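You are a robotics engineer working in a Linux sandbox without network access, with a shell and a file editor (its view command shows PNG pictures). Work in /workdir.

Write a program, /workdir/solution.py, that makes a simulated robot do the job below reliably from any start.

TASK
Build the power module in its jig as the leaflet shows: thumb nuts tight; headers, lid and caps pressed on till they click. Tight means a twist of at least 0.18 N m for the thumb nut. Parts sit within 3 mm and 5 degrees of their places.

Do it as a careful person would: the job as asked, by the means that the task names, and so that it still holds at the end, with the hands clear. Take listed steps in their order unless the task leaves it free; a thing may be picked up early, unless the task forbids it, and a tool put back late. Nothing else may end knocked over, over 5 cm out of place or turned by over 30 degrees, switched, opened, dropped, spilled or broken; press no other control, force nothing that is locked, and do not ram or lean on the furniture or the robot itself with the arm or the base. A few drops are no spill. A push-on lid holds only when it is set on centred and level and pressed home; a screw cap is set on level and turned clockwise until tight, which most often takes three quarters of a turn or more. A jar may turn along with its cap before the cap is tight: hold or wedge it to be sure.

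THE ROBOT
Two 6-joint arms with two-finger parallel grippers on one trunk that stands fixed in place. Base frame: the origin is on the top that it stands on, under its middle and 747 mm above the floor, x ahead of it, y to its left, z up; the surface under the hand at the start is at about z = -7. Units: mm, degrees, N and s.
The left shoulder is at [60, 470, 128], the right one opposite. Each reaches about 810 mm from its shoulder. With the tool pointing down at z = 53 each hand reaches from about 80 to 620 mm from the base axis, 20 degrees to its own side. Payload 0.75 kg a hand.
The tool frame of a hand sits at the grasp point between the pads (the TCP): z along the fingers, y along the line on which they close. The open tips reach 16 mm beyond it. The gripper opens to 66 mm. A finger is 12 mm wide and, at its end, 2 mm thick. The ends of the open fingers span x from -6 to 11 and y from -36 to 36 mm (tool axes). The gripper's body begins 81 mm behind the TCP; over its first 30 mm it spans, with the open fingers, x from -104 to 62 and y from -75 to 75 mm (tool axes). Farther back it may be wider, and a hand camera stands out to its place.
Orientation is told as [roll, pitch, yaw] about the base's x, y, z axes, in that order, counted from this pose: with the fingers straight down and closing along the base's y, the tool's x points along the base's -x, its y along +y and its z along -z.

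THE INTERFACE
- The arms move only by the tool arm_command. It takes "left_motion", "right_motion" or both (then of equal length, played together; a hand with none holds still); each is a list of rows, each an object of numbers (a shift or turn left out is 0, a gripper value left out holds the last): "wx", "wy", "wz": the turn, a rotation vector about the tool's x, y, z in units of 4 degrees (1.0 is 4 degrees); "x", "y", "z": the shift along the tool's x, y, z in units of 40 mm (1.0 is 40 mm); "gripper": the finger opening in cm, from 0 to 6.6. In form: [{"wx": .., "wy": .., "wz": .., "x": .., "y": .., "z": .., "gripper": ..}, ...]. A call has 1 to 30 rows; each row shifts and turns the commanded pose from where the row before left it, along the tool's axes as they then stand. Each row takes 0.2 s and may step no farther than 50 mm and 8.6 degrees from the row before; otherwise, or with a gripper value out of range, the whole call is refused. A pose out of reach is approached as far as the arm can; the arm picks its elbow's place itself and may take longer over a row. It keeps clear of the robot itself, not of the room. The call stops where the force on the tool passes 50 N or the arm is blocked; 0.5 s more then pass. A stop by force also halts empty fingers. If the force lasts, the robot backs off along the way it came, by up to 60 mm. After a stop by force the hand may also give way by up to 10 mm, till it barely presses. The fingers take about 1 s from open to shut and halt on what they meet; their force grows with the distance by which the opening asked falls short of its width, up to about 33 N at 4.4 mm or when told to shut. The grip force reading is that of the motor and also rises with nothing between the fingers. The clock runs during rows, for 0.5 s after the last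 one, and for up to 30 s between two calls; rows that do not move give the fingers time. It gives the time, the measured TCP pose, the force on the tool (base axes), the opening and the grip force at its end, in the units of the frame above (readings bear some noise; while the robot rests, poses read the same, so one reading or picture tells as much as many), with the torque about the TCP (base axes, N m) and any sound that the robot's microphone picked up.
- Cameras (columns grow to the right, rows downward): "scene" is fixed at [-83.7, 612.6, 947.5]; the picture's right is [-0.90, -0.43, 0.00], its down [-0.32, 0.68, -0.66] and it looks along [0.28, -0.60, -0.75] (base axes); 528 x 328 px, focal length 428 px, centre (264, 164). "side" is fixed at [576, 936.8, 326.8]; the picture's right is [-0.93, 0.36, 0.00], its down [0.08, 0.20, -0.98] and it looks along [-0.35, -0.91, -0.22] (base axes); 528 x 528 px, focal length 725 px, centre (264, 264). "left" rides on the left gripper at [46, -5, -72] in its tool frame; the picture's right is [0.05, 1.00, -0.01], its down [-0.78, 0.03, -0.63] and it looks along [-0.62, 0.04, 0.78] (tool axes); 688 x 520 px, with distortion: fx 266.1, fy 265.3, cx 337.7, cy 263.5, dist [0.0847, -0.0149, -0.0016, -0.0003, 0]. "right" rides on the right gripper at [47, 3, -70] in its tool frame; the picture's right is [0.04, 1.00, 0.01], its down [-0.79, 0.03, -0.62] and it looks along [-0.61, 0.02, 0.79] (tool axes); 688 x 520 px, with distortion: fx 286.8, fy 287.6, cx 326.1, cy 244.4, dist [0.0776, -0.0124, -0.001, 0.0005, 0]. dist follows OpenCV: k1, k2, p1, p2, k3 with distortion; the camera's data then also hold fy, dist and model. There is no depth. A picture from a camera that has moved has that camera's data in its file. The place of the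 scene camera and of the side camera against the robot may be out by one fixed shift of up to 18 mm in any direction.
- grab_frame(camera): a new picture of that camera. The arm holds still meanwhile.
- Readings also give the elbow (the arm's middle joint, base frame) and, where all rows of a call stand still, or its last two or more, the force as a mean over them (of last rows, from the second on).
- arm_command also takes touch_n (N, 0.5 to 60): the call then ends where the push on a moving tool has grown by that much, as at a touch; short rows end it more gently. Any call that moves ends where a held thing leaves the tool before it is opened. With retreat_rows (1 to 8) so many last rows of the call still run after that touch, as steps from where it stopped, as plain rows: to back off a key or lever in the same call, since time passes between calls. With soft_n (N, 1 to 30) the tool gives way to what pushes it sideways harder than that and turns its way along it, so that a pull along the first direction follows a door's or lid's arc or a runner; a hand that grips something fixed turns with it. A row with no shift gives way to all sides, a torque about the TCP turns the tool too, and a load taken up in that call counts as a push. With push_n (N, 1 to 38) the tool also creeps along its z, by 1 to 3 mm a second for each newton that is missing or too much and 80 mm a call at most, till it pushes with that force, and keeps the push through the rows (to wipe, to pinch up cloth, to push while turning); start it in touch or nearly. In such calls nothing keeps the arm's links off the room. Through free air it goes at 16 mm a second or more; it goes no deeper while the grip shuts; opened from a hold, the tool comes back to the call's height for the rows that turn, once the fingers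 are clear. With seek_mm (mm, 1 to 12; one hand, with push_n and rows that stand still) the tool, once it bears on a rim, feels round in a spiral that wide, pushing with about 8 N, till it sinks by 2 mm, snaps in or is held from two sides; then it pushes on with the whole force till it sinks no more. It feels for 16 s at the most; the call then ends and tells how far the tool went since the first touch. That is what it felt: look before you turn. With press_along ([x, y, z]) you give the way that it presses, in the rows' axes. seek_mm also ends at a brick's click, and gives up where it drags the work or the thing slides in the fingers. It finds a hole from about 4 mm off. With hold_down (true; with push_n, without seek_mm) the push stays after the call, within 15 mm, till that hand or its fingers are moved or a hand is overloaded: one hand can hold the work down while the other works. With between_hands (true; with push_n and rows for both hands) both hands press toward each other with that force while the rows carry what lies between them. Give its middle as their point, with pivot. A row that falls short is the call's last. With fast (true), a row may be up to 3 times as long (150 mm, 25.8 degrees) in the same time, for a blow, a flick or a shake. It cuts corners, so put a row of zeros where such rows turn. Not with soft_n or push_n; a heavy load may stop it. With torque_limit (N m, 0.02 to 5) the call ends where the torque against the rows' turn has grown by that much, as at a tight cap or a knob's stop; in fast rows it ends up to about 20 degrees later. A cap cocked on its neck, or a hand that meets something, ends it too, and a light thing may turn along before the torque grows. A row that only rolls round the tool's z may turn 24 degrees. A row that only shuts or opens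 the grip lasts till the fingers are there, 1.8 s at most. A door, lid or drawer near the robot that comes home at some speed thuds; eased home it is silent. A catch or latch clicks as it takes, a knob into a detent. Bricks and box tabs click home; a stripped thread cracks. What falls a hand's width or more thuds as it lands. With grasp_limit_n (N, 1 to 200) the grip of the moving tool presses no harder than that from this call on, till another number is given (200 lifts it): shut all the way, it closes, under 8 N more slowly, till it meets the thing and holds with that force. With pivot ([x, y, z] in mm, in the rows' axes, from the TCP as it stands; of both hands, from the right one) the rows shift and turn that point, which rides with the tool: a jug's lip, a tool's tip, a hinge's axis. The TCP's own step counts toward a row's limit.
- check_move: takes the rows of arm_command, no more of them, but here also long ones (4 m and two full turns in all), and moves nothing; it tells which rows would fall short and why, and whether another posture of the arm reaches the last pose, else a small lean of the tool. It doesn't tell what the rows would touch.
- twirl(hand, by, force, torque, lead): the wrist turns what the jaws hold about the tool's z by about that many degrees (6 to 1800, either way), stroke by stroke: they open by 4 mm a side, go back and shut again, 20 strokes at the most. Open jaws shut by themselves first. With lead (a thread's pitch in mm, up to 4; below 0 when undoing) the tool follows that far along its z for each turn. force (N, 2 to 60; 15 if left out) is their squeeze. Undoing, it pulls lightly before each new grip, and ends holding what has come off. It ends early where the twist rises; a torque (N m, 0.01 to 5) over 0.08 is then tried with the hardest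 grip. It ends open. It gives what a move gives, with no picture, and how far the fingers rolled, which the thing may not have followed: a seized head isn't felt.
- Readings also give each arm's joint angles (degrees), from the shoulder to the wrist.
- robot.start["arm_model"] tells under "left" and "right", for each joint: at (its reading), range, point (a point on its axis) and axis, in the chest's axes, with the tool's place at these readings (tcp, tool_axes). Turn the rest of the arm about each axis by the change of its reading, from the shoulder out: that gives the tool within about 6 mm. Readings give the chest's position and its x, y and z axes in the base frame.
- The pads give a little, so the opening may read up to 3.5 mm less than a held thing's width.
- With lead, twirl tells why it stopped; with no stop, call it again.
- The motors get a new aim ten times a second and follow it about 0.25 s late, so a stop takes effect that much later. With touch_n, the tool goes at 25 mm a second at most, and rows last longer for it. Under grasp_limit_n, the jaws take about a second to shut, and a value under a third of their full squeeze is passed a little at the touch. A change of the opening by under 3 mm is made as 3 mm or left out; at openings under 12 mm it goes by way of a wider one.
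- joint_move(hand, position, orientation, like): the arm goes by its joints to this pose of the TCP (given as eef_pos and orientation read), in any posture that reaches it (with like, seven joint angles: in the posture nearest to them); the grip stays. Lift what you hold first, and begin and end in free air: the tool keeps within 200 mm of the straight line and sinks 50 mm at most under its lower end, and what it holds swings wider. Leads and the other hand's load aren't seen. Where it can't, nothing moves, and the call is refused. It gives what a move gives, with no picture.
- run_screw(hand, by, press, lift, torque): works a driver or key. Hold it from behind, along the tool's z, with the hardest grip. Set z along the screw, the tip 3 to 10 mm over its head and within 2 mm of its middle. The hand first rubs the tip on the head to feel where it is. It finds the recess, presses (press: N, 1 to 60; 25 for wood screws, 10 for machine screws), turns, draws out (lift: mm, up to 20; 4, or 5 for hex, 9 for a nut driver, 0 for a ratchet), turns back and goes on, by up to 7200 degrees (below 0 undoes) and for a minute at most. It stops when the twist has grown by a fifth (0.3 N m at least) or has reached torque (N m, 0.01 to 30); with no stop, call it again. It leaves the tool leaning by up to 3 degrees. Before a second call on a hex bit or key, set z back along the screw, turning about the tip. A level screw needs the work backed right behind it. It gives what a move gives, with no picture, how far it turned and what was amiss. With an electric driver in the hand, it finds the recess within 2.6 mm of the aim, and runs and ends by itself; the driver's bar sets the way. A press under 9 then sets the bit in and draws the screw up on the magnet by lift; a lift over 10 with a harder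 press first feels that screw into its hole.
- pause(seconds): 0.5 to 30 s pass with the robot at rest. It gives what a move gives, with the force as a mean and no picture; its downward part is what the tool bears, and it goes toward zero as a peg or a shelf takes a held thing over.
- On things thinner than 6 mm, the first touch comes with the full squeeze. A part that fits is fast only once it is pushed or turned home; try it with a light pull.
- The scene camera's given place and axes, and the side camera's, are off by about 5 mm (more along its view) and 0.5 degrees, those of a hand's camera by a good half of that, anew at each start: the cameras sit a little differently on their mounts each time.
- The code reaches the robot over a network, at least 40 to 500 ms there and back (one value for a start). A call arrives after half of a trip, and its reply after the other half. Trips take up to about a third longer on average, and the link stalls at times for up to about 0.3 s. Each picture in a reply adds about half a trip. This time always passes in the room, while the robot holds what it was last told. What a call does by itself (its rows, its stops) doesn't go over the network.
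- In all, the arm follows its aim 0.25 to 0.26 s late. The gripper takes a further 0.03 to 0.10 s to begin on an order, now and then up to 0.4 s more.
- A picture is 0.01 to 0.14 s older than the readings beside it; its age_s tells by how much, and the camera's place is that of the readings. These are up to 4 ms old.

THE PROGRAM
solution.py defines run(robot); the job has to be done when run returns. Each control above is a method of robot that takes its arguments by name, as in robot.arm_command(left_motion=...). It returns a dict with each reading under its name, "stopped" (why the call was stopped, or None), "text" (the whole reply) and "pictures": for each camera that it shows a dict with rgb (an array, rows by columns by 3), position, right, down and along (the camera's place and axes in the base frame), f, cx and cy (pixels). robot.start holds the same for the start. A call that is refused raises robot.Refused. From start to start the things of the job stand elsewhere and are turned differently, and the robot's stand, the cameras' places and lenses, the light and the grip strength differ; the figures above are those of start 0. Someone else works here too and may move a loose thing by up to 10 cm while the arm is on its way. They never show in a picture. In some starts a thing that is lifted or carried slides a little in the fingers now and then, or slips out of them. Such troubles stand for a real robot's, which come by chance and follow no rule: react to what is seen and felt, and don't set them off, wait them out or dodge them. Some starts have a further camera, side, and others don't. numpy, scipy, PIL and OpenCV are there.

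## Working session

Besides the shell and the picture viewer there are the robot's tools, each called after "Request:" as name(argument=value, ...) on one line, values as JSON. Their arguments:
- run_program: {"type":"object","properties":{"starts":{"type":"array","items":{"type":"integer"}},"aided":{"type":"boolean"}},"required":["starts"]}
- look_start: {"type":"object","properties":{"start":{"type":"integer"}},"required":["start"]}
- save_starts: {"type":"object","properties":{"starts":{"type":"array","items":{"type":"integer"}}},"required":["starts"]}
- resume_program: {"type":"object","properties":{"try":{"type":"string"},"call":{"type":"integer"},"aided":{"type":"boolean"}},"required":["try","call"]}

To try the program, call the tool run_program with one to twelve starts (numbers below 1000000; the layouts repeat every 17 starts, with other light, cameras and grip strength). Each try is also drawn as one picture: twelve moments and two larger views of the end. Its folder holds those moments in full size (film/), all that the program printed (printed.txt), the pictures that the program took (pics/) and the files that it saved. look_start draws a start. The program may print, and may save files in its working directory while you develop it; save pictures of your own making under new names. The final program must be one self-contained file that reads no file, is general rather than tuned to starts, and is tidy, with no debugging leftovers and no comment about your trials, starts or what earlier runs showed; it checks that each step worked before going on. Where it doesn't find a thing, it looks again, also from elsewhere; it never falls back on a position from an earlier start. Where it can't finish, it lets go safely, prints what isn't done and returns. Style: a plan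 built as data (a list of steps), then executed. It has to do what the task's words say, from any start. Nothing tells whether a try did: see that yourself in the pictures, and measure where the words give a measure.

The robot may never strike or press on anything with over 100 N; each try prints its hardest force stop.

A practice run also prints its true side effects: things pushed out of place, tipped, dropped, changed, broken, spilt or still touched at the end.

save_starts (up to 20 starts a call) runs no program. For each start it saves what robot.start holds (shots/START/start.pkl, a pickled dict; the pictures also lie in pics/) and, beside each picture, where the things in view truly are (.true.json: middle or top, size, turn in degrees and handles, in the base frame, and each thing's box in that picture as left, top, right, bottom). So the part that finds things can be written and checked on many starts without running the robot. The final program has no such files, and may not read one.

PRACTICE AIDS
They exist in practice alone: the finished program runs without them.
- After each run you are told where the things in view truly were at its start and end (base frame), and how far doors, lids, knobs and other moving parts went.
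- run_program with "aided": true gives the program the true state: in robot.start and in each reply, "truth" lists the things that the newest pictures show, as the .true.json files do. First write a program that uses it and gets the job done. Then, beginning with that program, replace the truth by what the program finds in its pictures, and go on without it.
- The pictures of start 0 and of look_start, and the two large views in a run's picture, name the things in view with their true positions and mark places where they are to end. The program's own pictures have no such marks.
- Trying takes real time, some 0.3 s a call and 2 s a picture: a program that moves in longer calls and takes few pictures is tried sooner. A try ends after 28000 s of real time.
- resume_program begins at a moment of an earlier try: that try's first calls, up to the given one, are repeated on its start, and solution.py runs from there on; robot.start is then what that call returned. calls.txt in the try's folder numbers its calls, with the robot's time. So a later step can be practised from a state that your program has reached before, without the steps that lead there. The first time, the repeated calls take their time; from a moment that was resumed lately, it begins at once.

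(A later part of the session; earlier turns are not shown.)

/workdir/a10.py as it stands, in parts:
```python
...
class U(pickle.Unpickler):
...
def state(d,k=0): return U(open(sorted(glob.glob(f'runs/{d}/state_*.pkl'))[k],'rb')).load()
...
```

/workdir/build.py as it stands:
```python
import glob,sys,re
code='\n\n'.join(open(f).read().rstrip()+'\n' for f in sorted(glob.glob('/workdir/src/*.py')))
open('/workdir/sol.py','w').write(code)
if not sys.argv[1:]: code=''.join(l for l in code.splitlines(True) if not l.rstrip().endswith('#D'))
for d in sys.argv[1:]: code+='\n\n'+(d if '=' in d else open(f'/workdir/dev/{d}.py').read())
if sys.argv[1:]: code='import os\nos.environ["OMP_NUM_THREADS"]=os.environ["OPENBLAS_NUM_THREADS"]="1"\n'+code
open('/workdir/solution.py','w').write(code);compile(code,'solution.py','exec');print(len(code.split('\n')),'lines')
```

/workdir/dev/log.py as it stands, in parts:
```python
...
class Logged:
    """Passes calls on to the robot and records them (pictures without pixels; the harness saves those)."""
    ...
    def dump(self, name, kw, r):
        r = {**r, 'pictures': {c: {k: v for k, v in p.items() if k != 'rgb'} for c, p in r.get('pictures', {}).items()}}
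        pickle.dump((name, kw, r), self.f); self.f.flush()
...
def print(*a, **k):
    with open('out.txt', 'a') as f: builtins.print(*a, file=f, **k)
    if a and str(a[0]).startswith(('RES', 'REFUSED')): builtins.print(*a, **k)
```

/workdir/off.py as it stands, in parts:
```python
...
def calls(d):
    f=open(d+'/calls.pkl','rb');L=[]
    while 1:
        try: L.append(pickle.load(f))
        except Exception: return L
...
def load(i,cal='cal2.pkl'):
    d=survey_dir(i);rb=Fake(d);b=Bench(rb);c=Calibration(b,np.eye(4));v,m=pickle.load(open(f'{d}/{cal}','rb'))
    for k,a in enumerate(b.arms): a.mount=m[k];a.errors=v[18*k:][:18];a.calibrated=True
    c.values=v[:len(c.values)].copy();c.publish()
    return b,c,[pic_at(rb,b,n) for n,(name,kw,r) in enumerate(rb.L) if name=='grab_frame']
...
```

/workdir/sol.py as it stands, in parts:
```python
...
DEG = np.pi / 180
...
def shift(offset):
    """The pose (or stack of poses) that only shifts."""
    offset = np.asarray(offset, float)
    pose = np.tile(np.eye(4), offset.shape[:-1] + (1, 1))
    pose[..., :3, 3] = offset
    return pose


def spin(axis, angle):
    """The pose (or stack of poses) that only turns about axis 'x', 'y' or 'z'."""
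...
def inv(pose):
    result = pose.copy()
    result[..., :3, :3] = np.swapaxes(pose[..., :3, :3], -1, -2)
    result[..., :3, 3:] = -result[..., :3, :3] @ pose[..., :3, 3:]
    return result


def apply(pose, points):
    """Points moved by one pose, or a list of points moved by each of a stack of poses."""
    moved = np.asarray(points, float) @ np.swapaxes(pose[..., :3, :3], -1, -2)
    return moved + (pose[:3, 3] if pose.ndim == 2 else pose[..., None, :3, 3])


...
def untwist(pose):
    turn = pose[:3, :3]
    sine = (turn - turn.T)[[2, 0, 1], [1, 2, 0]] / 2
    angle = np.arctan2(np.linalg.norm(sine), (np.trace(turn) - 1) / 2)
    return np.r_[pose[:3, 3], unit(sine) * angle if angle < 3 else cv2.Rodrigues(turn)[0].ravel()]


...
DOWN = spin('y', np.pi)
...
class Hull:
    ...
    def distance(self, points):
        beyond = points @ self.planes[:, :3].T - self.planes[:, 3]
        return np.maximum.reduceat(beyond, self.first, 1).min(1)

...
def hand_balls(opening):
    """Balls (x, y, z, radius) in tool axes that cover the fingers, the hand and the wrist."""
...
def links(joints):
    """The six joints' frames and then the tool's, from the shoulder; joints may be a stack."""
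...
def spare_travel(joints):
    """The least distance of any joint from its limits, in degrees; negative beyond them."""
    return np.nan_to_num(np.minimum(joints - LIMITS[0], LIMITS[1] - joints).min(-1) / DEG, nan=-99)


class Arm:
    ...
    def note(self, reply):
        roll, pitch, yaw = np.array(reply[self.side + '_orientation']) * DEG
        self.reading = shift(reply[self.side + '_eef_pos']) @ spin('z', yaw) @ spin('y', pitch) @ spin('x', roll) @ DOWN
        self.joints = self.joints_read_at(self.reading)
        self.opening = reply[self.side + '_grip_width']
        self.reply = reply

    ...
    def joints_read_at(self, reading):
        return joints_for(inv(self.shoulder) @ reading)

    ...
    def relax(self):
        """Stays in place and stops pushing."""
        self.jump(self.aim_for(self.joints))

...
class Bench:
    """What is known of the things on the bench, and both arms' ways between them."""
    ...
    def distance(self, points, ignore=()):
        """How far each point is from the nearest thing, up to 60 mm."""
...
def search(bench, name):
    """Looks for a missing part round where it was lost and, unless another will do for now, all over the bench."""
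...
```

```bash
cd /workdir && sed -n 660,725p runs/022_start34/calls.txt | cut -c1-260
```

```text
660 929.2 s arm_command
661 929.3 s grab_frame
662 931.8 s arm_command
663 931.9 s grab_frame
664 935.0 s arm_command
665 935.1 s grab_frame
666 938.0 s arm_command
667 938.1 s grab_frame
668 940.6 s arm_command
669 940.7 s grab_frame
670 942.2 s arm_command
671 944.0 s arm_command
672 945.2 s arm_command
673 946.1 s arm_command
674 947.2 s arm_command
675 948.1 s joint_move
676 948.9 s joint_move
677 949.9 s arm_command
678 951.8 s arm_command
679 953.0 s arm_command
680 954.2 s arm_command
681 954.3 s grab_frame
682 956.2 s arm_command
683 956.3 s grab_frame
684 959.2 s arm_command
685 959.3 s grab_frame
686 960.8 s arm_command
687 962.9 s arm_command
688 964.0 s arm_command
689 964.9 s arm_command
690 965.8 s joint_move
691 966.8 s joint_move
692 967.8 s arm_command
693 969.6 s arm_command
694 970.9 s arm_command
695 971.9 s arm_command
696 972.0 s grab_frame
697 975.3 s arm_command
698 975.5 s grab_frame
699 978.4 s arm_command
700 978.5 s grab_frame
701 980.0 s arm_command
702 982.7 s arm_command
703 983.8 s arm_command
704 984.9 s arm_command
705 986.1 s arm_command
706 987.2 s arm_command
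707 988.2 s arm_command
708 989.0 s joint_move
709 990.0 s arm_command
710 991.9 s arm_command
711 993.3 s arm_command
712 994.9 s arm_command
713 995.1 s grab_frame
714 998.8 s arm_command
715 998.9 s grab_frame
716 1001.6 s arm_command
717 1001.7 s grab_frame
718 1003.2 s arm_command
719 1004.5 s arm_command
720 1005.4 s arm_command
721 1006.3 s arm_command
722 1007.2 s arm_command
723 1008.4 s arm_command
724 1009.2 s joint_move
725 1010.2 s arm_command
```

```bash
cd /workdir && sed -n 222,330p runs/022_start34/out.txt | cut -c1-260; cat a10.py; cat sn.py; cat mont.py
```

```text
    align jig 0.97 74 [ 0.02 -0.07 -0.25]
    align housing 0.96 236 [ 0.09 -0.04 -0.12]
  seat substrate #556 0.89 68 [ 0.21  0.07  0.54 -0.48  0.05 -0.06]
STATE 556 clock 778.9 cpu 30
== 8 set in the substrate (34.5, 6.5, 4)
  spot warm [ 232.05 -125.46    2.93] substrate 0.39
  spot warm [243.6  -99.54   2.93] substrate 0.37
  spot warm [253.7  -64.9    2.93] substrate 0.39
  spot warm [262.53 -27.63   2.93] substrate 0.35
  spot warm [ 200.91 -456.14    2.93] substrate 0.93
   #666 arm_command: right hand out of reach, approached as far as the arm can: row 11 (row 11: the arm would meet the robot's body; short by 5.0 mm and 6.0 degrees)
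  inspect substrate #667 0.85 2 [-0.36 -1.23  0.04 -0.27  0.6   0.18]
  grasp right 6.8 True leans [13, 23] [ 197.79 -455.23   12.67] [ 254.17 -104.55   20.09]
   #668 arm_command: right hand out of reach, approached as far as the arm can: row 8 (row 8: the arm would meet the robot's body; short by 5.0 mm and 3.0 degrees)
  last look #669 0.84 [-0.66  0.38  1.01  0.1  -0.22  0.01]
   #671 arm_command: right hand out of reach, approached as far as the arm can: row 6 (row 6: the arm would meet the robot's body; short by 4.0 mm and 2.0 degrees)
REFUSED joint_move it found no way there; nothing moved
   #673 arm_command: right hand out of reach, approached as far as the arm can: row 1 (row 1: the arm would meet the robot's body; short by 8.0 mm and 1.0 degrees)
REFUSED joint_move it found no way there; nothing moved
   #675 arm_command: right hand out of reach, approached as far as the arm can: row 1 (row 1: the arm would meet the robot's body; short by 10.0 mm and 0.0 degrees)
    down #675 [ 0.98 -0.   19.94] [-6.84 -3.59 -2.75  6.07  5.65 11.36]
REFUSED joint_move it found no way there; nothing moved
   #678 joint_move: stops so far: 1 | stopped (right hand): the arm was blocked (hand on the robot's body); the commanded pose is now the measured one
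set in the substrate: the right arm stopped: stopped (right hand): the arm was blocked (hand on the robot's body); the commanded pose is now the measured one
RES #678 set in the substrate the right arm stopped: stopped (right hand): the arm was blocked (hand on the robot's body
   #679 joint_move: stops so far: 1
   #680 arm_command: stops so far: 1
   #681 arm_command: stops so far: 1
   #682 arm_command: stops so far: 1
   #683 arm_command: right hand out of reach, approached as far as the arm can: row 3 (row 3: the arm would meet the robot's body; short by 6.0 mm and 2.0 degrees) | stops so far: 1
   #685 arm_command: right hand out of reach, approached as far as the arm can: row 6 (row 6: the arm would meet the robot's body; short by 5.0 mm and 5.0 degrees) | stops so far: 1
  inspect substrate #686 0.87 2 [-0.24 -0.03  0.16 -0.03 -0.06 -0.  ]
  grasp right 6.7 True leans [13, 23] [ 198.15 -455.     12.99] [ 254.17 -104.55   20.09]
   #687 arm_command: right hand out of reach, approached as far as the arm can: row 10 (row 10: the arm would meet the robot's body; short by 9.0 mm and 3.0 degrees) | stops so far: 1
  last look #688 0.8 [ 1.38  1.11 -0.43 -0.13  0.1  -0.74]
   #689 arm_command: stops so far: 1
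   #690 arm_command: stops so far: 1
REFUSED joint_move it found no way there; nothing moved
   #692 arm_command: stops so far: 1
REFUSED joint_move it found no way there; nothing moved
   #694 arm_command: right hand out of reach, approached as far as the arm can: row 1 (row 1: the arm would meet the robot's body; short by 6.0 mm and 1.0 degrees) | stops so far: 1
    down #694 [-2.42  7.72 13.05] [ 22.14  12.21  -6.13 -11.44  14.43  19.24]
   #695 joint_move: stops so far: 2 | stopped (right hand): the arm was blocked (hand on the robot's body); the commanded pose is now the measured one
set in the substrate: the right arm stopped: stopped (right hand): the arm was blocked (hand on the robot's body); the commanded pose is now the measured one
RES #695 set in the substrate the right arm stopped: stopped (right hand): the arm was blocked (hand on the robot's body
   #696 joint_move: stops so far: 2
   #697 arm_command: stops so far: 2
   #698 arm_command: stops so far: 2
   #699 arm_command: stops so far: 2
   #700 arm_command: right hand out of reach, approached as far as the arm can: row 2 (row 2: the arm would meet the robot's body; short by 5.0 mm and 7.0 degrees) | stops so far: 2
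   #702 arm_command: stops so far: 2
  inspect substrate #703 0.79 2 [-0.26  0.17  0.58 -0.03 -0.04 -0.12]
  grasp right 6.7 True leans [13, 23] [ 198.53 -455.17   13.39] [ 254.17 -104.55   20.09]
   #704 arm_command: stops so far: 2
  last look #705 0.83 [ 1.41  0.89 -1.22  0.02  0.06 -0.22]
   #706 arm_command: stops so far: 2
   #707 arm_command: stops so far: 2
REFUSED joint_move it found no way there; nothing moved
   #709 arm_command: stops so far: 2
REFUSED joint_move it found no way there; nothing moved
   #711 arm_command: stops so far: 2
    down #711 [ 5.79  9.7  14.07] [ 17.01   3.29  -2.97 -10.38   7.29  -9.11]
REFUSED joint_move it found no way there; nothing moved
   #713 arm_command: stops so far: 2
REFUSED joint_move it found no way there; nothing moved
   #715 arm_command: stops so far: 2
    down #715 [ 6.14  9.86 14.49] [ 16.63   3.26  -3.14 -10.09   7.35  -8.86]
   #716 arm_command: stops so far: 2
  gripped #716 0.0 of 11.2 23.7 [ 0.06  0.33  0.48 -0.17  0.06 -0.37]
set in the substrate: the fingers missed the substrate
RES #716 set in the substrate the fingers missed the substrate
   #717 joint_move: stops so far: 2
   #718 arm_command: stops so far: 2
   #719 arm_command: stops so far: 2
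   #720 arm_command: stops so far: 2
   #721 arm_command: stops so far: 2
   #723 arm_command: stops so far: 2
  inspect substrate #724 0.84 2 [ 1.01 -0.29 -0.68 -0.07  0.3   0.07]
  grasp right 6.8 True leans [13, 23] [ 197.72 -455.65   12.09] [ 254.17 -104.55   20.09]
   #725 arm_command: stops so far: 2
  last look #726 0.84 [-0.28  0.37  0.45  0.09 -0.3  -0.48]
   #727 arm_command: stops so far: 2
   #728 arm_command: stops so far: 2
REFUSED joint_move it found no way there; nothing moved
   #730 arm_command: right hand out of reach, approached as far as the arm can: row 1 (row 1: the arm would meet the robot's body; short by 4.0 mm and 0.0 degrees) | stops so far: 2
REFUSED joint_move it found no way there; nothing moved
   #732 arm_command: right hand out of reach, approached as far as the arm can: row 1 (row 1: the arm would meet the robot's body; short by 5.0 mm and 1.0 degrees) | stops so far: 2
    down #732 [2.59 2.39 9.53] [-0.81 -2.04 -1.11  1.43  2.07 -0.07]
REFUSED joint_move it found no way there; nothing moved
   #734 arm_command: right hand out of reach, approached as far as the arm can: row 1 (row 1: the arm would meet the robot's body; short by 9.0 mm and 1.0 degrees) | stops so far: 2
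REFUSED joint_move it found no way there; nothing moved
   #736 arm_command: stops so far: 2
    down #736 [ 5.12 -0.1  -0.21] [-2.28 -0.27 -0.11  1.22 -1.47 -2.45]
   #737 joint_move: stops so far: 2
REFUSED joint_move it found no way there; nothing moved
   #739 arm_command: right hand out of reach, approached as far as the arm can: row 1 (row 1: the arm would meet the robot's body; short by 7.0 mm and 1.0 degrees) | stops so far: 2
    down #739 [3.57 1.76 4.51] [ 0.34 -0.52 -0.82  0.06  0.84  0.62]
   #740 arm_command: stops so far: 2
  gripped #740 10.0 of 11.2 33.6 [-0.06  0.26  0.21 -0.07 -0.01 -0.29]
   #741 arm_command: stops so far: 2
   #742 arm_command: stops so far: 2
  in hand #743 0.81 107 [-0.04  0.17 -0.32] [-1.    0.92 -1.56]
    align jig 0.98 42 [-0.14 -0.3  -0.54]
    align housing 0.98 141 [ 0.14 -0.03 -0.02]
   #744 joint_move: stops so far: 2
   #745 joint_move: stops so far: 2
    down #745 [-2.33  1.43 -1.98] [ 0.11  0.1   0.16  0.47 -0.35  0.28]
   #746 joint_move: stops so far: 2
   #747 joint_move: stops so far: 2
from off import *
import off
class U(pickle.Unpickler):
    def persistent_load(s,k): return None if k=='ROBOT' else getattr(sol,k)
def state(d,k=0): return U(open(sorted(glob.glob(f'runs/{d}/state_*.pkl'))[k],'rb')).load()
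def pics(d,b,lo=0,hi=9999):
    rb=Fake('runs/'+d);return [pic_at(rb,b,n) for n in rb.png if lo<=n<=hi]
if __name__=='__main__':
  ims=[]
  for d in ('010_start1','010_start5','010_start0'):
    b=state(d)[0];J=b.fixtures['jig'].place;s=b.scale;C=[]
    for p in pics(d,b,5,150):
        for k in BOTH:
            x=apply(J,np.array([k*72,0,BED+12])*s);e=p.camera[:3,3]-x;q=apply(inv(p.camera),x)
            if q[2]>10 and not p.is_blind(p.project(q)) and p.opening>60: C.append((np.linalg.norm(e)/np.sin(angle_between(e,Z))/p.lens[0,0],p,x,e))
    for _,p,x,e in sorted(C,key=lambda c:c[0])[:6]:
        im=np.nan_to_num(p.colours_at(sheet(shift(x)@spin('z',np.arctan2(e[1],e[0])+90*DEG)@spin('x',90*DEG),24*s,34*s,.1*s)))[:340,:240,::-1].astype(np.uint8).copy()
        for h in range(0,30,5): cv2.line(im,(0,290-10*h),(15,290-10*h),(0,255,255));cv2.putText(im,str(h),(18,294-10*h),0,.4,(0,255,255))
        for w in (-3,-2,2,3): cv2.line(im,(120+10*w,0),(120+10*w,40),(0,255,255))
        ims.append(im)
  mont(ims,'v/m.png',6,1,False)
import sys,glob,cv2
from mont import mont
fs=[]
for a in sys.argv[1:]:
    d,*r=a.split(':');F=sorted(glob.glob(f'runs/{d}/snaps/*.jpg'),key=lambda f:int(f.split('/')[-1].split('_')[1]))
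    if len(r)==2: F=[f for f in F if int(r[0])<=int(f.split('/')[-1][:4])<=int(r[1])]
    if len(r)==1: F=[f for f in F if r[0] in f.split('/')[-1]]
    fs+=F
mont([cv2.imread(f) for f in fs[:30]],'v/m.png',min(6,len(fs)),1,False);print(len(fs))
import sys,cv2,numpy as np,glob
def mont(files,out,cols=2,scale=1.0,rot=True,crop=None):
    ims=[]
    for f in files:
        im=cv2.imread(f) if isinstance(f,str) else f
        if rot and im.shape[1]==688: im=im[::-1,::-1].copy()
        if im.shape[:2]!=(520,688) and isinstance(f,str):
            c=np.zeros((520,688,3),np.uint8); c[:min(520,im.shape[0]),:min(688,im.shape[1])]=im[:520,:688]; im=c
        if crop: im=im[crop[1]:crop[3],crop[0]:crop[2]]
        im=cv2.resize(im,None,fx=scale,fy=scale,interpolation=cv2.INTER_CUBIC if scale>1 else cv2.INTER_AREA)
        if isinstance(f,str): cv2.putText(im,f.split('/')[-1][:-4],(3,16),0,0.55,(0,255,255),1)
        ims.append(im)
    while len(ims)%cols: ims.append(np.zeros_like(ims[0]))
    cv2.imwrite(out,np.vstack([np.hstack(ims[k:k+cols]) for k in range(0,len(ims),cols)]))
if __name__=='__main__':
    run,cols,scale=sys.argv[1],int(sys.argv[2]),float(sys.argv[3])
    d=glob.glob(f'runs/{run}*')[0]
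    mont([glob.glob(f'{d}/pics/{int(n):03d}_*.png')[0] for n in sys.argv[4:]],'v/m.png',cols,scale)
```

```bash
cd /workdir && ls runs/022_start34 runs/022_start34/film; cat runs/022_start34/printed.txt | cut -c1-250 | tail -60
```

```text
runs/022_start34:
calls.pkl
calls.txt
film
film.png
fits.pkl
out.txt
pics
printed.txt
snaps
solution.py
state_0085.pkl
state_0158.pkl
state_0202.pkl
state_0260.pkl
state_0362.pkl
state_0390.pkl
state_0494.pkl
state_0526.pkl
state_0556.pkl
state_0774.pkl
state_0831.pkl
state_0846.pkl
state_0914.pkl
state_0929.pkl
state_0986.pkl
state_1000.pkl
state_1035.pkl
state_1051.pkl
state_1081.pkl
state_1097.pkl
state_1134.pkl
state_1148.pkl
state_1183.pkl
state_1197.pkl

runs/022_start34/film:
00_0s.png
01_57s.png
02_99s.png
03_165s.png
04_277s.png
05_382s.png
06_586s.png
07_764s.png
08_941s.png
09_1168s.png
10_1364s.png
11_1677s.png
RES bgy missing ['substrate'] scale 0.953
REFUSED joint_move it found no way there; nothing moved
REFUSED joint_move it found no way there; nothing moved
REFUSED joint_move it found no way there; nothing moved
RES #678 set in the substrate the right arm stopped: stopped (right hand): the arm was blocked (hand on the robot's body
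REFUSED joint_move it found no way there; nothing moved
REFUSED joint_move it found no way there; nothing moved
RES #695 set in the substrate the right arm stopped: stopped (right hand): the arm was blocked (hand on the robot's body
REFUSED joint_move it found no way there; nothing moved
REFUSED joint_move it found no way there; nothing moved
REFUSED joint_move it found no way there; nothing moved
REFUSED joint_move it found no way there; nothing moved
RES #716 set in the substrate the fingers missed the substrate
REFUSED joint_move it found no way there; nothing moved
REFUSED joint_move it found no way there; nothing moved
REFUSED joint_move it found no way there; nothing moved
REFUSED joint_move it found no way there; nothing moved
REFUSED joint_move it found no way there; nothing moved
RES done #1199 1677.2 cpu 76
```

View /workdir/runs/022_start34/film/08_941s.png

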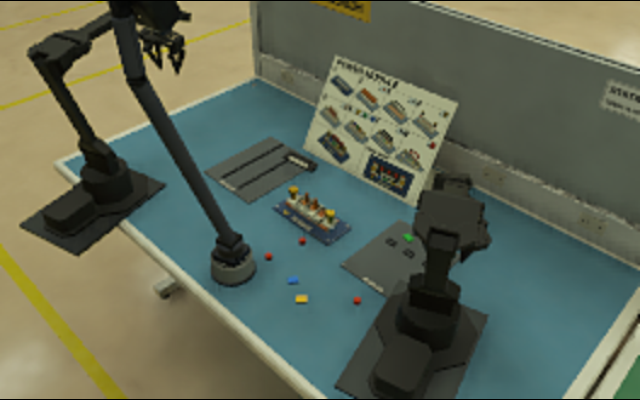

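```bash
cd /workdir; cat off.py; cat > a33.py <<'EOF'
"""all poses where the robot said 'would meet the body' or refused"""
from a10 import *
import collections
for f in sorted(glob.glob('runs/0[12][0-9]_start*/calls.pkl')):
    d=f.split('/')[1]
    try: L=calls('runs/'+d)
    except Exception as e: continue
    out=[]
    for n,(name,kw,r) in enumerate(L):
        if 'refused' in r: out.append('%dR'%n)
        elif "robot's body" in r.get('text','') or 'other arm' in r.get('text',''): out.append('%d'%n)
    if out: print(d,' '.join(out))
EOF
python3 a33.py; cat runs/0[12]*/out.txt | grep -o "(row [0-9]*: [^;]*" | sed 's/(row [0-9]*: //' | sort | uniq -c
```

```text
"""offline helpers: replay of logged runs"""
import os
os.environ["OMP_NUM_THREADS"]=os.environ["OPENBLAS_NUM_THREADS"]="1"
from sol import *
import sol,pickle,glob,time,sys
from mont import mont
np.set_printoptions(precision=2,suppress=True,linewidth=220)
U6=np.array([1,1,1,DEG,DEG,DEG])
def calls(d):
    f=open(d+'/calls.pkl','rb');L=[]
    while 1:
        try: L.append(pickle.load(f))
        except Exception: return L
class Fake:
    class Refused(Exception): pass
    def __init__(s,d): s.d=d;s.L=calls(d);s.start=s.L[0][2];s.n=0;s.png=dict(zip([n for n,c in enumerate(s.L) if c[0]=='grab_frame'],sorted([f for f in glob.glob(d+'/pics/*.png') if '/000_' not in f],key=lambda f:int(f.split('/')[-1].split('_')[0]))))
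    def frame(s,n):
        r=s.L[n][2];c=s.L[n][1]['camera'];return {**r,'pictures':{c:{**r['pictures'][c],'rgb':cv2.imread(s.png[n])[...,::-1]}}}
    def grab_frame(s,camera): s.n+=1;return s.frame(s.n)
def pic_at(rb,b,n):
    arm=[a for a in b.arms if a.side==rb.L[n][1]['camera']][0]
    arm.note([r for _,_,r in rb.L[:n] if 'left_eef_pos' in r][-1]);p=Picture(rb.frame(n)['pictures'][arm.side],arm);p.n=n;return p
def survey_dir(i): return [d for d in sorted(glob.glob(f'runs/0[01]?_start{i}')) if os.path.exists(d+'/cal.pkl')][-1]
def load(i,cal='cal2.pkl'):
    d=survey_dir(i);rb=Fake(d);b=Bench(rb);c=Calibration(b,np.eye(4));v,m=pickle.load(open(f'{d}/{cal}','rb'))
    for k,a in enumerate(b.arms): a.mount=m[k];a.errors=v[18*k:][:18];a.calibrated=True
    c.values=v[:len(c.values)].copy();c.publish()
    return b,c,[pic_at(rb,b,n) for n,(name,kw,r) in enumerate(rb.L) if name=='grab_frame']
def sheet2(T,x0,x1,y0,y1,step):
    x,y=np.meshgrid(np.arange(x0,x1,step),np.arange(y1,y0,-step));return apply(T,np.dstack([x,y,0*x]))
def draw(p,items,k=2,camera=None,others=()):
    im=cv2.resize(p.rgb[...,::-1],None,fx=k,fy=k,interpolation=cv2.INTER_CUBIC);allp=[]
    for sh,T in items:
        for u in visible_edges(View(p,p.camera if camera is None else camera),sh,T,others)[1]:
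            allp.append(u*k);cv2.circle(im,tuple(np.rint(((u+.5)*k-.5)*16).astype(int)),14,(255,0,255),-1,cv2.LINE_AA,4)
    return im,np.array(allp)
def crop(p,items,size=260,camera=None,others=(),text='',pad=.62):
    u=draw(p,items,1,camera,others)[1]
    if not len(u): return np.zeros((size,size,3),np.uint8)
    c=(u.min(0)+u.max(0))/2;r=np.ptp(u,axis=0).max()*pad+3;k=int(np.ceil(size/2/r))
    im=cv2.resize(cv2.getRectSubPix(draw(p,items,k,camera,others)[0],(int(2*r*k),)*2,tuple(c*k)),(size,size),interpolation=cv2.INTER_AREA)[::-1,::-1].copy()
    cv2.putText(im,text,(3,14),0,.45,(0,255,255));return im

def load2(i):
    from tr import truth
    b,c,P=load(i)
    for a in b.arms:
        a.grey=np.nanmedian(np.vstack([p.colours_at(sheet(b.fixtures[n].place@shift([0,0,5.5]),180,220,12)).reshape(-1,3) for n in ('left tray','right tray') for p in P if p.arm is a]),0)
    b.shapes={n:model(k.model,b.scale) for n,k in KINDS.items()}
    return b,c,P
019_start17 769 773R 775R 778R 779 962
022_start34 666 668 671 672R 673 674R 675 676R 678 683 685 687 691R 693R 694 695 700 708R 710R 712R 714R 729R 730 731R 732 733R 734 735R 738R 739 936
022_start35 928
     19 the arm would meet the robot's body
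```

```bash
cd /workdir && cat > a34.py <<'EOF'
from a10 import *
def pose(kw):
    r,p,y=np.array(kw['orientation'])*DEG
    return shift(kw['position'])@spin('z',y)@spin('y',p)@spin('x',r)@DOWN
for d in ('019_start17','022_start34','022_start35'):
    b=state(d)[0];L=calls('runs/'+d)
    for n,(name,kw,r) in enumerate(L):
        if 'refused' in r or "robot's body" in r.get('text',''):
            side=kw.get('hand') or ('left' if 'left_motion' in kw else 'right');a=b.arms[side=='right']
            if 'refused' in r: q=a.joints_read_at(pose(kw));t='R'
            else: a.note(r);q=a.joints;t=re.search(r'(row \d+):.*?(short by.*?deg)|blocked',r['text']);t=t.group(0)[:6]+' '+(t.group(2) or '')+' of %d'%len(kw.get(side+'_motion',[]))
            F=links(q);B=hand_balls(a.opening);P=apply(a.shoulder@F[6],B[:,:3])
            g={k:(th.shape.distance(apply(inv(th.place),P))-B[:,3]) for k,th in b.fixtures.items() if 'arm' in k or k=='trunk'}
            k=min(g,key=lambda k:g[k].min())
            print(d,n,side,(q/DEG).round(),k,round(g[k].min()),B[g[k].argmin()],'tcp',F[6][:3,3].round(),t)
EOF
python3 a34.py; python3 - <<'EOF'
import pickle
s=pickle.load(open('/workdir/shots/0/start.pkl','rb'))
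print(s['arm_model']['right'])
EOF
```

```text
019_start17 769 right [ 20. -28. 146. -10.  72. 132.] right arm 16 [-11. -64. -85.  19.] tcp [149.  17. -41.] row 29 short by 5.0 mm and 1.0 deg of 30
019_start17 773 right [ 17. -23. 152. -12.  61. 133.] right arm 3 [  3.65 -34.85  15.7    0.  ] tcp [141.   5. -86.] R
019_start17 775 right [ 17. -21. 153. -12.  58. 132.] right arm 0 [ -2.68 -36.45  12.     0.  ] tcp [141.   4. -95.] R
019_start17 778 right [ 17. -21. 154. -13.  58. 132.] right arm -2 [ -2.68 -36.45  12.     0.  ] tcp [140.   4. -96.] R
019_start17 779 right [ 17. -22. 152. -12.  59. 133.] right arm 8 [-11. -64. -85.  19.] tcp [144.   8. -89.] row 1: short by 9.0 mm and 1.0 deg of 2
019_start17 962 right [ 80. -23. 161.  60.  27.  74.] right arm 25 [   0.    0. -200.   42.] tcp [-37. 233. -88.] row 24 short by 1.0 mm and 7.0 deg of 26
022_start34 666 right [ 19. -15. 142. -10.  74. 108.] right arm 29 [-11. -64. -85.  19.] tcp [152.  18. -59.] row 11 short by 5.0 mm and 6.0 deg of 15
022_start34 668 right [ 11. -27. 146.  -6.  71. 144.] right arm 24 [-25.   -59.7  -50.     3.33] tcp [144.   8. -46.] row 8: short by 5.0 mm and 3.0 deg of 9
022_start34 671 right [ 10. -24. 150.  -6.  64. 144.] right arm 10 [ -97.  -11. -111.   19.] tcp [140.   6. -75.] row 6: short by 4.0 mm and 2.0 deg of 6
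022_start34 672 right [ 17. -22. 153. -12.  61. 133.] right arm 6 [-11. -64. -85.  19.] tcp [139.   7. -87.] R
022_start34 673 right [ 10. -24. 150.  -6.  64. 144.] right arm 10 [ -97.  -11. -111.   19.] tcp [140.   6. -75.] row 1: short by 8.0 mm and 1.0 deg of 2
022_start34 674 right [ 16. -21. 154. -12.  58. 133.] right arm 4 [-11. -64. -85.  19.] tcp [139.   4. -96.] R
022_start34 675 right [ 10. -24. 150.  -6.  64. 144.] right arm 10 [ -97.  -11. -111.   19.] tcp [140.   6. -75.] row 1: short by 10.0 mm and 0.0 deg of 2
022_start34 676 right [ 17. -22. 153. -12.  60. 133.] right arm 6 [-11. -64. -85.  19.] tcp [140.   6. -88.] R
022_start34 678 right [ 11. -25. 151.  -6.  65. 144.] right arm 10 [ -97.  -11. -111.   19.] tcp [135.   5. -73.] blocke  of 0
022_start34 683 right [ 18. -20. 144.  -9.  74. 155.] right arm 30 [ -97.  -11. -111.   19.] tcp [145.  15. -54.] row 3: short by 6.0 mm and 2.0 deg of 4
022_start34 685 right [-17. -12. 142.  10.  78. 113.] right arm 33 [-23.2  -58.3  -40.     2.67] tcp [140.  -9. -59.] row 6: short by 5.0 mm and 5.0 deg of 11
022_start34 687 right [ 42. -10. 140. -21.  82. 151.] right arm 39 [-23.2  -58.3  -40.     2.67] tcp [149.  41. -46.] row 10 short by 9.0 mm and 3.0 deg of 11
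022_start34 691 right [ 17. -23. 153. -11.  60. 133.] right arm 3 [  3.65 -34.7   15.7    0.  ] tcp [140.   8. -86.] R
022_start34 693 right [ 16. -20. 153. -12.  58. 132.] right arm -1 [ -2.68 -36.3   12.     0.  ] tcp [140.   4. -97.] R
022_start34 694 right [ 39.  -8. 147. -23.  73. 152.] right arm 19 [ 11.8 -20.3   0.   -0. ] tcp [142.  17. -80.] row 1: short by 6.0 mm and 1.0 deg of 2
022_start34 695 right [ 38.  -8. 147. -23.  72. 152.] right arm 19 [ 13.12 -22.9   -6.     0.4 ] tcp [142.  17. -82.] blocke  of 0
022_start34 700 right [ 39. -13. 141. -19.  80. 150.] right arm 36 [-23.2  -58.5  -40.     2.67] tcp [148.  37. -45.] row 2: short by 5.0 mm and 7.0 deg of 7
022_start34 708 right [ 16. -23. 152. -11.  60. 134.] right arm 3 [ -1.2 -33.2  15.7   0. ] tcp [141.   8. -86.] R
022_start34 710 right [ 16. -20. 153. -12.  58. 132.] right arm 0 [ -2.68 -36.5   12.     0.  ] tcp [141.   5. -96.] R
022_start34 712 right [ 16. -23. 152. -11.  60. 134.] right arm 3 [ -1.2 -33.2  15.7   0. ] tcp [141.   7. -86.] R
022_start34 714 right [ 16. -21. 153. -12.  58. 133.] right arm 0 [ -2.68 -36.5   12.     0.  ] tcp [141.   5. -96.] R
022_start34 729 right [ 17. -23. 153. -11.  60. 134.] right arm 3 [  3.65 -34.9   15.7    0.  ] tcp [141.   8. -87.] R
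022_start34 730 right [ 16. -23. 152. -10.  61. 133.] right arm 9 [-11. -64. -85.  19.] tcp [143.   7. -82.] row 1: short by 4.0 mm and 0.0 deg of 2
022_start34 731 right [ 16. -21. 154. -12.  57. 132.] right arm 5 [-11. -64. -85.  19.] tcp [141.   4. -96.] R
022_start34 732 right [ 15. -23. 152. -10.  60. 133.] right arm 9 [-11. -64. -85.  19.] tcp [143.   7. -86.] row 1: short by 5.0 mm and 1.0 deg of 2
022_start34 733 right [ 17. -22. 153. -11.  61. 134.] right arm 5 [-11. -64. -85.  19.] tcp [138.   6. -87.] R
022_start34 734 right [ 15. -23. 152. -10.  60. 133.] right arm 9 [-11. -64. -85.  19.] tcp [143.   7. -86.] row 1: short by 9.0 mm and 1.0 deg of 2
022_start34 735 right [ 16. -21. 154. -12.  57. 132.] right arm 5 [-11. -64. -85.  19.] tcp [140.   4. -97.] R
022_start34 738 right [ 16. -20. 154. -12.  58. 133.] right arm 4 [-11. -64. -85.  19.] tcp [140.   4. -97.] R
022_start34 739 right [ 17. -21. 152. -12.  59. 134.] right arm 9 [-11. -64. -85.  19.] tcp [144.   7. -91.] row 1: short by 7.0 mm and 1.0 deg of 2
022_start34 936 right [ 82. -23. 161.  51.  27.  81.] right arm 29 [   0.    0. -200.   42.] tcp [-38. 227. -92.] row 21 short by 3.0 mm and 4.0 deg of 24
022_start35 928 right [ 78. -31. 157.  23.  47. -71.] right arm 26 [ 11.  64. -85.  19.] tcp [-20. 179. -79.] row 12 short by 15.0 mm and 2.0 deg of 13
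{'at': [14.77, -10.59, 0.0, 92.79, -0.08, 99.01, 14.68], 'range': [[-175.0, 175.0], [-104.0, 70.0], [0.0, 0.0], [2.0, 178.0], [-175.0, 175.0], [-105.0, 126.0], [-175.0, 175.0]], 'point': [[60.0, -470.0, -48.0], [60.0, -470.0, 0.0], [60.0, -470.0, 0.0], [63.3, -469.1, 305.9], [254.9, -418.6, 333.0], [350.7, -393.3, 346.6], [348.6, -394.0, 241.9]], 'axis': [[0.0, 0.0, 1.0], [-0.255, 0.9669, 0.0], [0.0, 0.0, 0.0], [-0.255, 0.9669, 0.0], [0.958, 0.2527, 0.1358], [-0.2548, 0.967, -0.0015], [-0.0201, -0.0068, -0.9998]], 'slides': [False, False, False, False, False, False, False], 'tcp': [346.8, -394.7, 146.9], 'tool_axes': [[-0.9998, -0.0006, 0.0193], [-0.0007, 1.0, -0.0068], [-0.0193, -0.0068, -0.9998]]}
```

```bash
cd /workdir && cat > a35.py <<'EOF'
from a10 import *
Q=np.array([[10,-24,150,-6,64,144],[11,-27,146,-6,71,144],[17,-22,152,-12,59,133],[18,-20,144,-9,74,155],[42,-10,140,-21,82,151],[39,-8,147,-23,73,152],[16,-23,152,-10,61,133],[78,-31,157,23,47,-71],[82,-23,161,51,27,81],[11,-25,151,-6,65,144],[38,-8,147,-23,72,152]])*DEG
B=hand_balls(66);B=B[B[:,3]>4]
for q in Q:
    F=links(q);P=apply(F[6],B[:,:3]);U=apply(inv(F[1]),P);W=apply(inv(F[0]),P)
    d=np.linalg.norm(P,axis=1)-B[:,3];k=d.argmin()
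    du=np.linalg.norm(U-np.clip(U[:,2:],0,300)*Z,axis=1)-B[:,3];j=du.argmin()
    print(q/DEG,'shoulder',round(d[k]),B[k],W[k].round(),'| upper',round(du[j]),B[j],U[j].round())
# all postures reached without complaint
best=[]
for f in sorted(glob.glob('runs/0[12][0-9]_start*/calls.pkl')):
    d=f.split('/')[1]
    if d[:3] not in('018','019','022'): continue
    L=calls('runs/'+d)
    for n,(name,kw,r) in enumerate(L):
        if 'refused' in r or "robot's body" in r.get('text','') or name not in('arm_command','joint_move'): continue
        side=kw.get('hand') or ('left' if 'left_motion' in kw else 'right');sg=1 if side=='left' else -1
        q=np.delete(r[side+'_joint angles'],2)*DEG*np.where([1,0,0,1,0,1],-sg,1)
        F=links(q);U=apply(inv(F[1])@F[6],B[:,:3]);du=np.linalg.norm(U-np.clip(U[:,2:],0,300)*Z,axis=1)-B[:,3];j=du.argmin()
        best.append((du[j],d,n,(q/DEG).round(),B[j],U[j].round()))
for x in sorted(best,key=lambda x:x[0])[:60:2]: print(round(x[0]),*x[1:])
EOF
python3 a35.py
```

```text
[ 10. -24. 150.  -6.  64. 144.] shoulder 94 [-11. -64. -85.  19.] [107.  32.  14.] | upper 93 [ -97.  -11. -111.   19.] [ 94. -60.  17.]
[ 11. -27. 146.  -6.  71. 144.] shoulder 104 [-11. -64. -85.  19.] [112.  32.  40.] | upper 104 [-11. -64. -85.  19.] [118.  32. -15.]
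[ 17. -22. 152. -12.  59. 133.] shoulder 79 [-11. -64. -85.  19.] [98.  9. -1.] | upper 79 [-11. -64. -85.  19.] [ 91.   9. -37.]
[ 18. -20. 144.  -9.  74. 155.] shoulder 113 [ -97.  -11. -111.   19.] [ 90. -48.  84.] | upper 104 [ -97.  -11. -111.   19.] [113. -48.  48.]
[ 42. -10. 140. -21.  82. 151.] shoulder 119 [-11. -64. -85.  19.] [135.   5.  29.] | upper 119 [-11. -64. -85.  19.] [138.   5.   6.]
[ 39.  -8. 147. -23.  73. 152.] shoulder 93 [-11. -64. -85.  19.] [112.  -0.  -4.] | upper 93 [-11. -64. -85.  19.] [110.  -0. -20.]
[ 16. -23. 152. -10.  61. 133.] shoulder 77 [-11. -64. -85.  19.] [95. 13.  4.] | upper 77 [-11. -64. -85.  19.] [ 89.  13. -34.]
[ 78. -31. 157.  23.  47. -71.] shoulder 96 [ 11.  64. -85.  19.] [98. 59.  1.] | upper 96 [ 11.  64. -85.  19.] [ 85.  59. -49.]
[ 82. -23. 161.  51.  27.  81.] shoulder 111 [ -78.  -11. -121.   19.] [124. -23. -32.] | upper 111 [ -78.  -11. -121.   19.] [102. -23. -78.]
[ 11. -25. 151.  -6.  65. 144.] shoulder 87 [-11. -64. -85.  19.] [100.  32.  14.] | upper 87 [-11. -64. -85.  19.] [ 96.  32. -30.]
[ 38.  -8. 147. -23.  72. 152.] shoulder 94 [-11. -64. -85.  19.] [113.  -0.  -6.] | upper 94 [-11. -64. -85.  19.] [111.  -0. -21.]
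73 022_start34 1163 [  85.  -13.  152.    4.   49. -154.] [ -97.   11. -111.   19.] [ 82.  40. -14.]
73 022_start34 1162 [  85.  -14.  152.    4.   49. -154.] [ -97.   11. -111.   19.] [ 82.  40. -13.]
75 022_start34 1159 [  85.  -15.  151.    3.   52. -154.] [ -97.   11. -111.   19.] [85. 39. -6.]
76 019_start17 777 [ 17. -23. 152. -12.  61. 133.] [-11. -64. -85.  19.] [ 89.   9. -34.]
77 022_start34 1161 [  85.  -15.  151.    3.   52. -154.] [ -97.   11. -111.   19.] [87. 39. -7.]
77 018_start4 21 [  27.  -54.  148.  -42.   93. -100.] [ -97.   11. -111.   19.] [95. 11.  5.]
77 022_start34 736 [ 14. -21. 153. -11.  57. 130.] [-11. -64. -85.  19.] [ 86.   9. -41.]
78 022_start34 713 [ 34. -18. 150. -21.  68. 125.] [-11. -64. -85.  19.] [ 93. -20. -15.]
78 022_start34 737 [ 16. -22. 152. -11.  61. 134.] [-11. -64. -85.  19.] [ 90.  10. -35.]
78 019_start17 58 [-45. -43. 147.  34.  88. 164.] [ -97.   11. -111.   19.] [95. 20. 69.]
80 018_start0 64 [-45. -42. 146.  34.  88. 164.] [ -97.   11. -111.   19.] [97. 21. 68.]
81 022_start34 716 [ 33. -17. 150. -22.  65. 124.] [-11. -64. -85.  19.] [ 95. -24. -19.]
81 022_start34 718 [ 33. -17. 150. -22.  65. 124.] [-11. -64. -85.  19.] [ 95. -24. -19.]
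82 022_start34 709 [ 34. -19. 149. -21.  68. 125.] [-11. -64. -85.  19.] [ 98. -20. -14.]
83 019_start17 60 [-32. -50. 146.  36.  88. 116.] [ -97.  -11. -111.   19.] [101. -13.  24.]
85 022_start34 1164 [  85.  -21.  148.    3.   61. -153.] [ -97.   11. -111.   19.] [96. 40. 13.]
86 019_start18 859 [102. -12. 150.  -6.  50. 154.] [ -97.  -11. -111.   19.] [ 95. -45. -11.]
87 019_start18 861 [102. -12. 150.  -6.  50. 155.] [ -97.  -11. -111.   19.] [ 96. -44. -10.]
88 022_start34 679 [ 10. -25. 151.  -6.  65. 144.] [-11. -64. -85.  19.] [ 98.  31. -29.]
89 022_start34 677 [ 10. -25. 150.  -6.  66. 144.] [-11. -64. -85.  19.] [ 99.  32. -28.]
90 019_start18 857 [102. -15. 148.  -6.  55. 154.] [ -97.  -11. -111.   19.] [100. -44.   2.]
91 019_start17 781 [ 17. -29. 146. -10.  71. 131.] [-11. -64. -85.  19.] [109.  10.  -9.]
92 022_start34 1157 [  84.  -21.  146.    3.   63. -154.] [ -97.   11. -111.   19.] [104.  39.  20.]
93 022_start34 696 [ 38.  -8. 147. -23.  72. 152.] [-11. -64. -85.  19.] [110.  -1. -22.]
94 022_start34 727 [ 18. -27. 146.  -9.  70. 132.] [-11. -64. -85.  19.] [112.  14. -11.]
95 022_start34 692 [ 40.  -9. 146. -23.  73. 153.] [-11. -64. -85.  19.] [113.   1. -19.]
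96 019_start17 62 [-56. -10. 143.  38.  98.  52.] [-11. -64. -85.  19.] [111.  27.  37.]
96 022_start34 697 [ 38.  -8. 147. -24.  71. 152.] [-11. -64. -85.  19.] [112.  -2. -23.]
98 019_start15 23 [ 26. -24. 152. -55.  82. -73.] [ -97.   11. -111.   19.] [104. -15. -51.]
99 022_start35 936 [103. -13. 150.  -6.  52. 147.] [ -97.  -11. -111.   19.] [103. -57.  -6.]
```

```bash
cd /workdir && cat > dev/probe.py <<'EOF'
def run(robot):
    global ROBOT
    ROBOT = Logged(robot)
    bench = Bench(ROBOT); rng = np.random.default_rng(0); out = []
    for arm in bench.arms: arm.relax()
    while len(out) < 500:
        arm = bench.arms[len(out) % 2]
        b = rng.uniform(-40, 110) * DEG * -arm.sign; z = rng.uniform(5, 130)
        R = spin('z', rng.uniform(0, 7)) @ spin('y', rng.uniform(0, 40) * DEG) @ spin('z', rng.uniform(0, 7)) @ DOWN
        r = np.linspace(260, 92, 29)
        T = shift(arm.shoulder[:3, 3] * [1, 1, 0] + np.c_[r * np.cos(b), r * np.sin(b), 0 * r + z]) @ R
        ok = spare_travel(arm.joints_read_at(T)) > -3
        if not ok[:12].all(): continue
        T = T[:np.r_[ok, False].argmin()]
        P = [arm.aim, *T]
        rows = [dict(zip(('x', 'y', 'z', 'wx', 'wy', 'wz'), map(float, untwist(inv(a) @ c) / np.repeat([40, 4 * DEG], 3)))) for a, c in zip(P, P[1:])]
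        try: t = robot.check_move(**{arm.side + '_motion': rows})['text']
        except robot.Refused as e: t = 'REF ' + str(e)
        if len(out) < 6: print('RES', len(rows), t[:600])
        out.append((arm.side, inv(arm.shoulder) @ T, t)); pickle.dump(out, open('probe.pkl', 'wb'))
EOF
python3 build.py log state probe
```

```text
2040 lines
```

Request:
run_program(starts=[0])

```text
start 0: the program ran to its end; ended at 98 s after 504 calls; force stops 0; side effects: none; picture: runs/023_start0/film.png
truly, at the start (base frame, mm): copper base plate middle [313.0, 196.0, 8.0], turned -92.0 degrees; module housing middle [199.0, 226.0, 7.0], turned 133.0 degrees; chip substrate middle [437.0, -349.0, 10.0], turned 180.0 degrees; chip substrate middle [300.0, -266.0, 16.0], turned -151.0 degrees; chip substrate middle [194.0, -455.0, 13.0], turned -128.0 degrees; thumb nut middle [427.0, -471.0, 5.0], turned -18.0 degrees; thumb nut middle [386.0, -217.0, 5.0], turned -141.0 degrees; blue signal header middle [40.0, -145.0, -4.0], turned 38.0 degrees; green signal header middle [306.0, -328.0, 2.0], turned 152.0 degrees; yellow signal header middle [0.0, -193.0, -4.0], turned 30.0 degrees; module lid middle [448.0, 82.0, 4.0], turned -96.0 degrees; terminal cap middle [59.0, -305.0, -1.0], turned -160.0 degrees; terminal cap middle [163.0, -97.0, -1.0], turned -75.0 degrees; terminal cap middle [75.0, -53.0, -1.0], turned -23.0 degrees; leaflet middle [573.0, -106.0, 125.0], turned -102.0 degrees
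truly, at the end (base frame, mm): copper base plate middle [313.0, 196.0, 8.0], turned -92.0 degrees; module housing middle [199.0, 226.0, 7.0], turned 133.0 degrees; chip substrate middle [437.0, -349.0, 10.0], turned 180.0 degrees; chip substrate middle [300.0, -266.0, 16.0], turned -151.0 degrees; chip substrate middle [194.0, -455.0, 13.0], turned -128.0 degrees; thumb nut middle [427.0, -471.0, 5.0], turned -18.0 degrees; thumb nut middle [386.0, -217.0, 5.0], turned -141.0 degrees; blue signal header middle [40.0, -145.0, -4.0], turned 38.0 degrees; green signal header middle [306.0, -328.0, 2.0], turned 152.0 degrees; yellow signal header middle [0.0, -193.0, -4.0], turned 30.0 degrees; module lid middle [448.0, 82.0, 4.0], turned -96.0 degrees; terminal cap middle [59.0, -305.0, -1.0], turned -160.0 degrees; terminal cap middle [163.0, -97.0, -1.0], turned -75.0 degrees; terminal cap middle [75.0, -53.0, -1.0], turned -23.0 degrees; leaflet middle [573.0, -106.0, 125.0], turned -102.0 degrees
RES 29 left hand would fall short: row 17, 18, 19, 20, 21, 22, 23, 24, 25, 26, 27, 28, 29 (row 17: the arm would meet the robot's body; short by 5.0 mm and 0.0 degrees; no clear posture reaches the last pose from here)
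RES 29 right hand would fall short: row 19, 20, 21, 22, 23, 24, 25, 26, 27, 28, 29 (row 19: the arm would meet the robot's body; short by 7.0 mm and 0.0 degrees; no clear posture reaches the last pose from here)
RES 28 left hand would fall short: row 18, 19, 20, 21, 22, 23, 24, 25, 26, 27, 28 (row 18: the arm would meet the robot's body; short by 7.0 mm and 0.0 degrees; no clear posture reaches the last pose from here)
RES 29 every row is in reach
RES 29 every row is in reach
RES 29 right hand would fall short: row 26, 27, 28, 29 (row 26: the arm would meet the robot's body; short by 9.0 mm and 0.0 degrees; no clear posture reaches the last pose from here)
```

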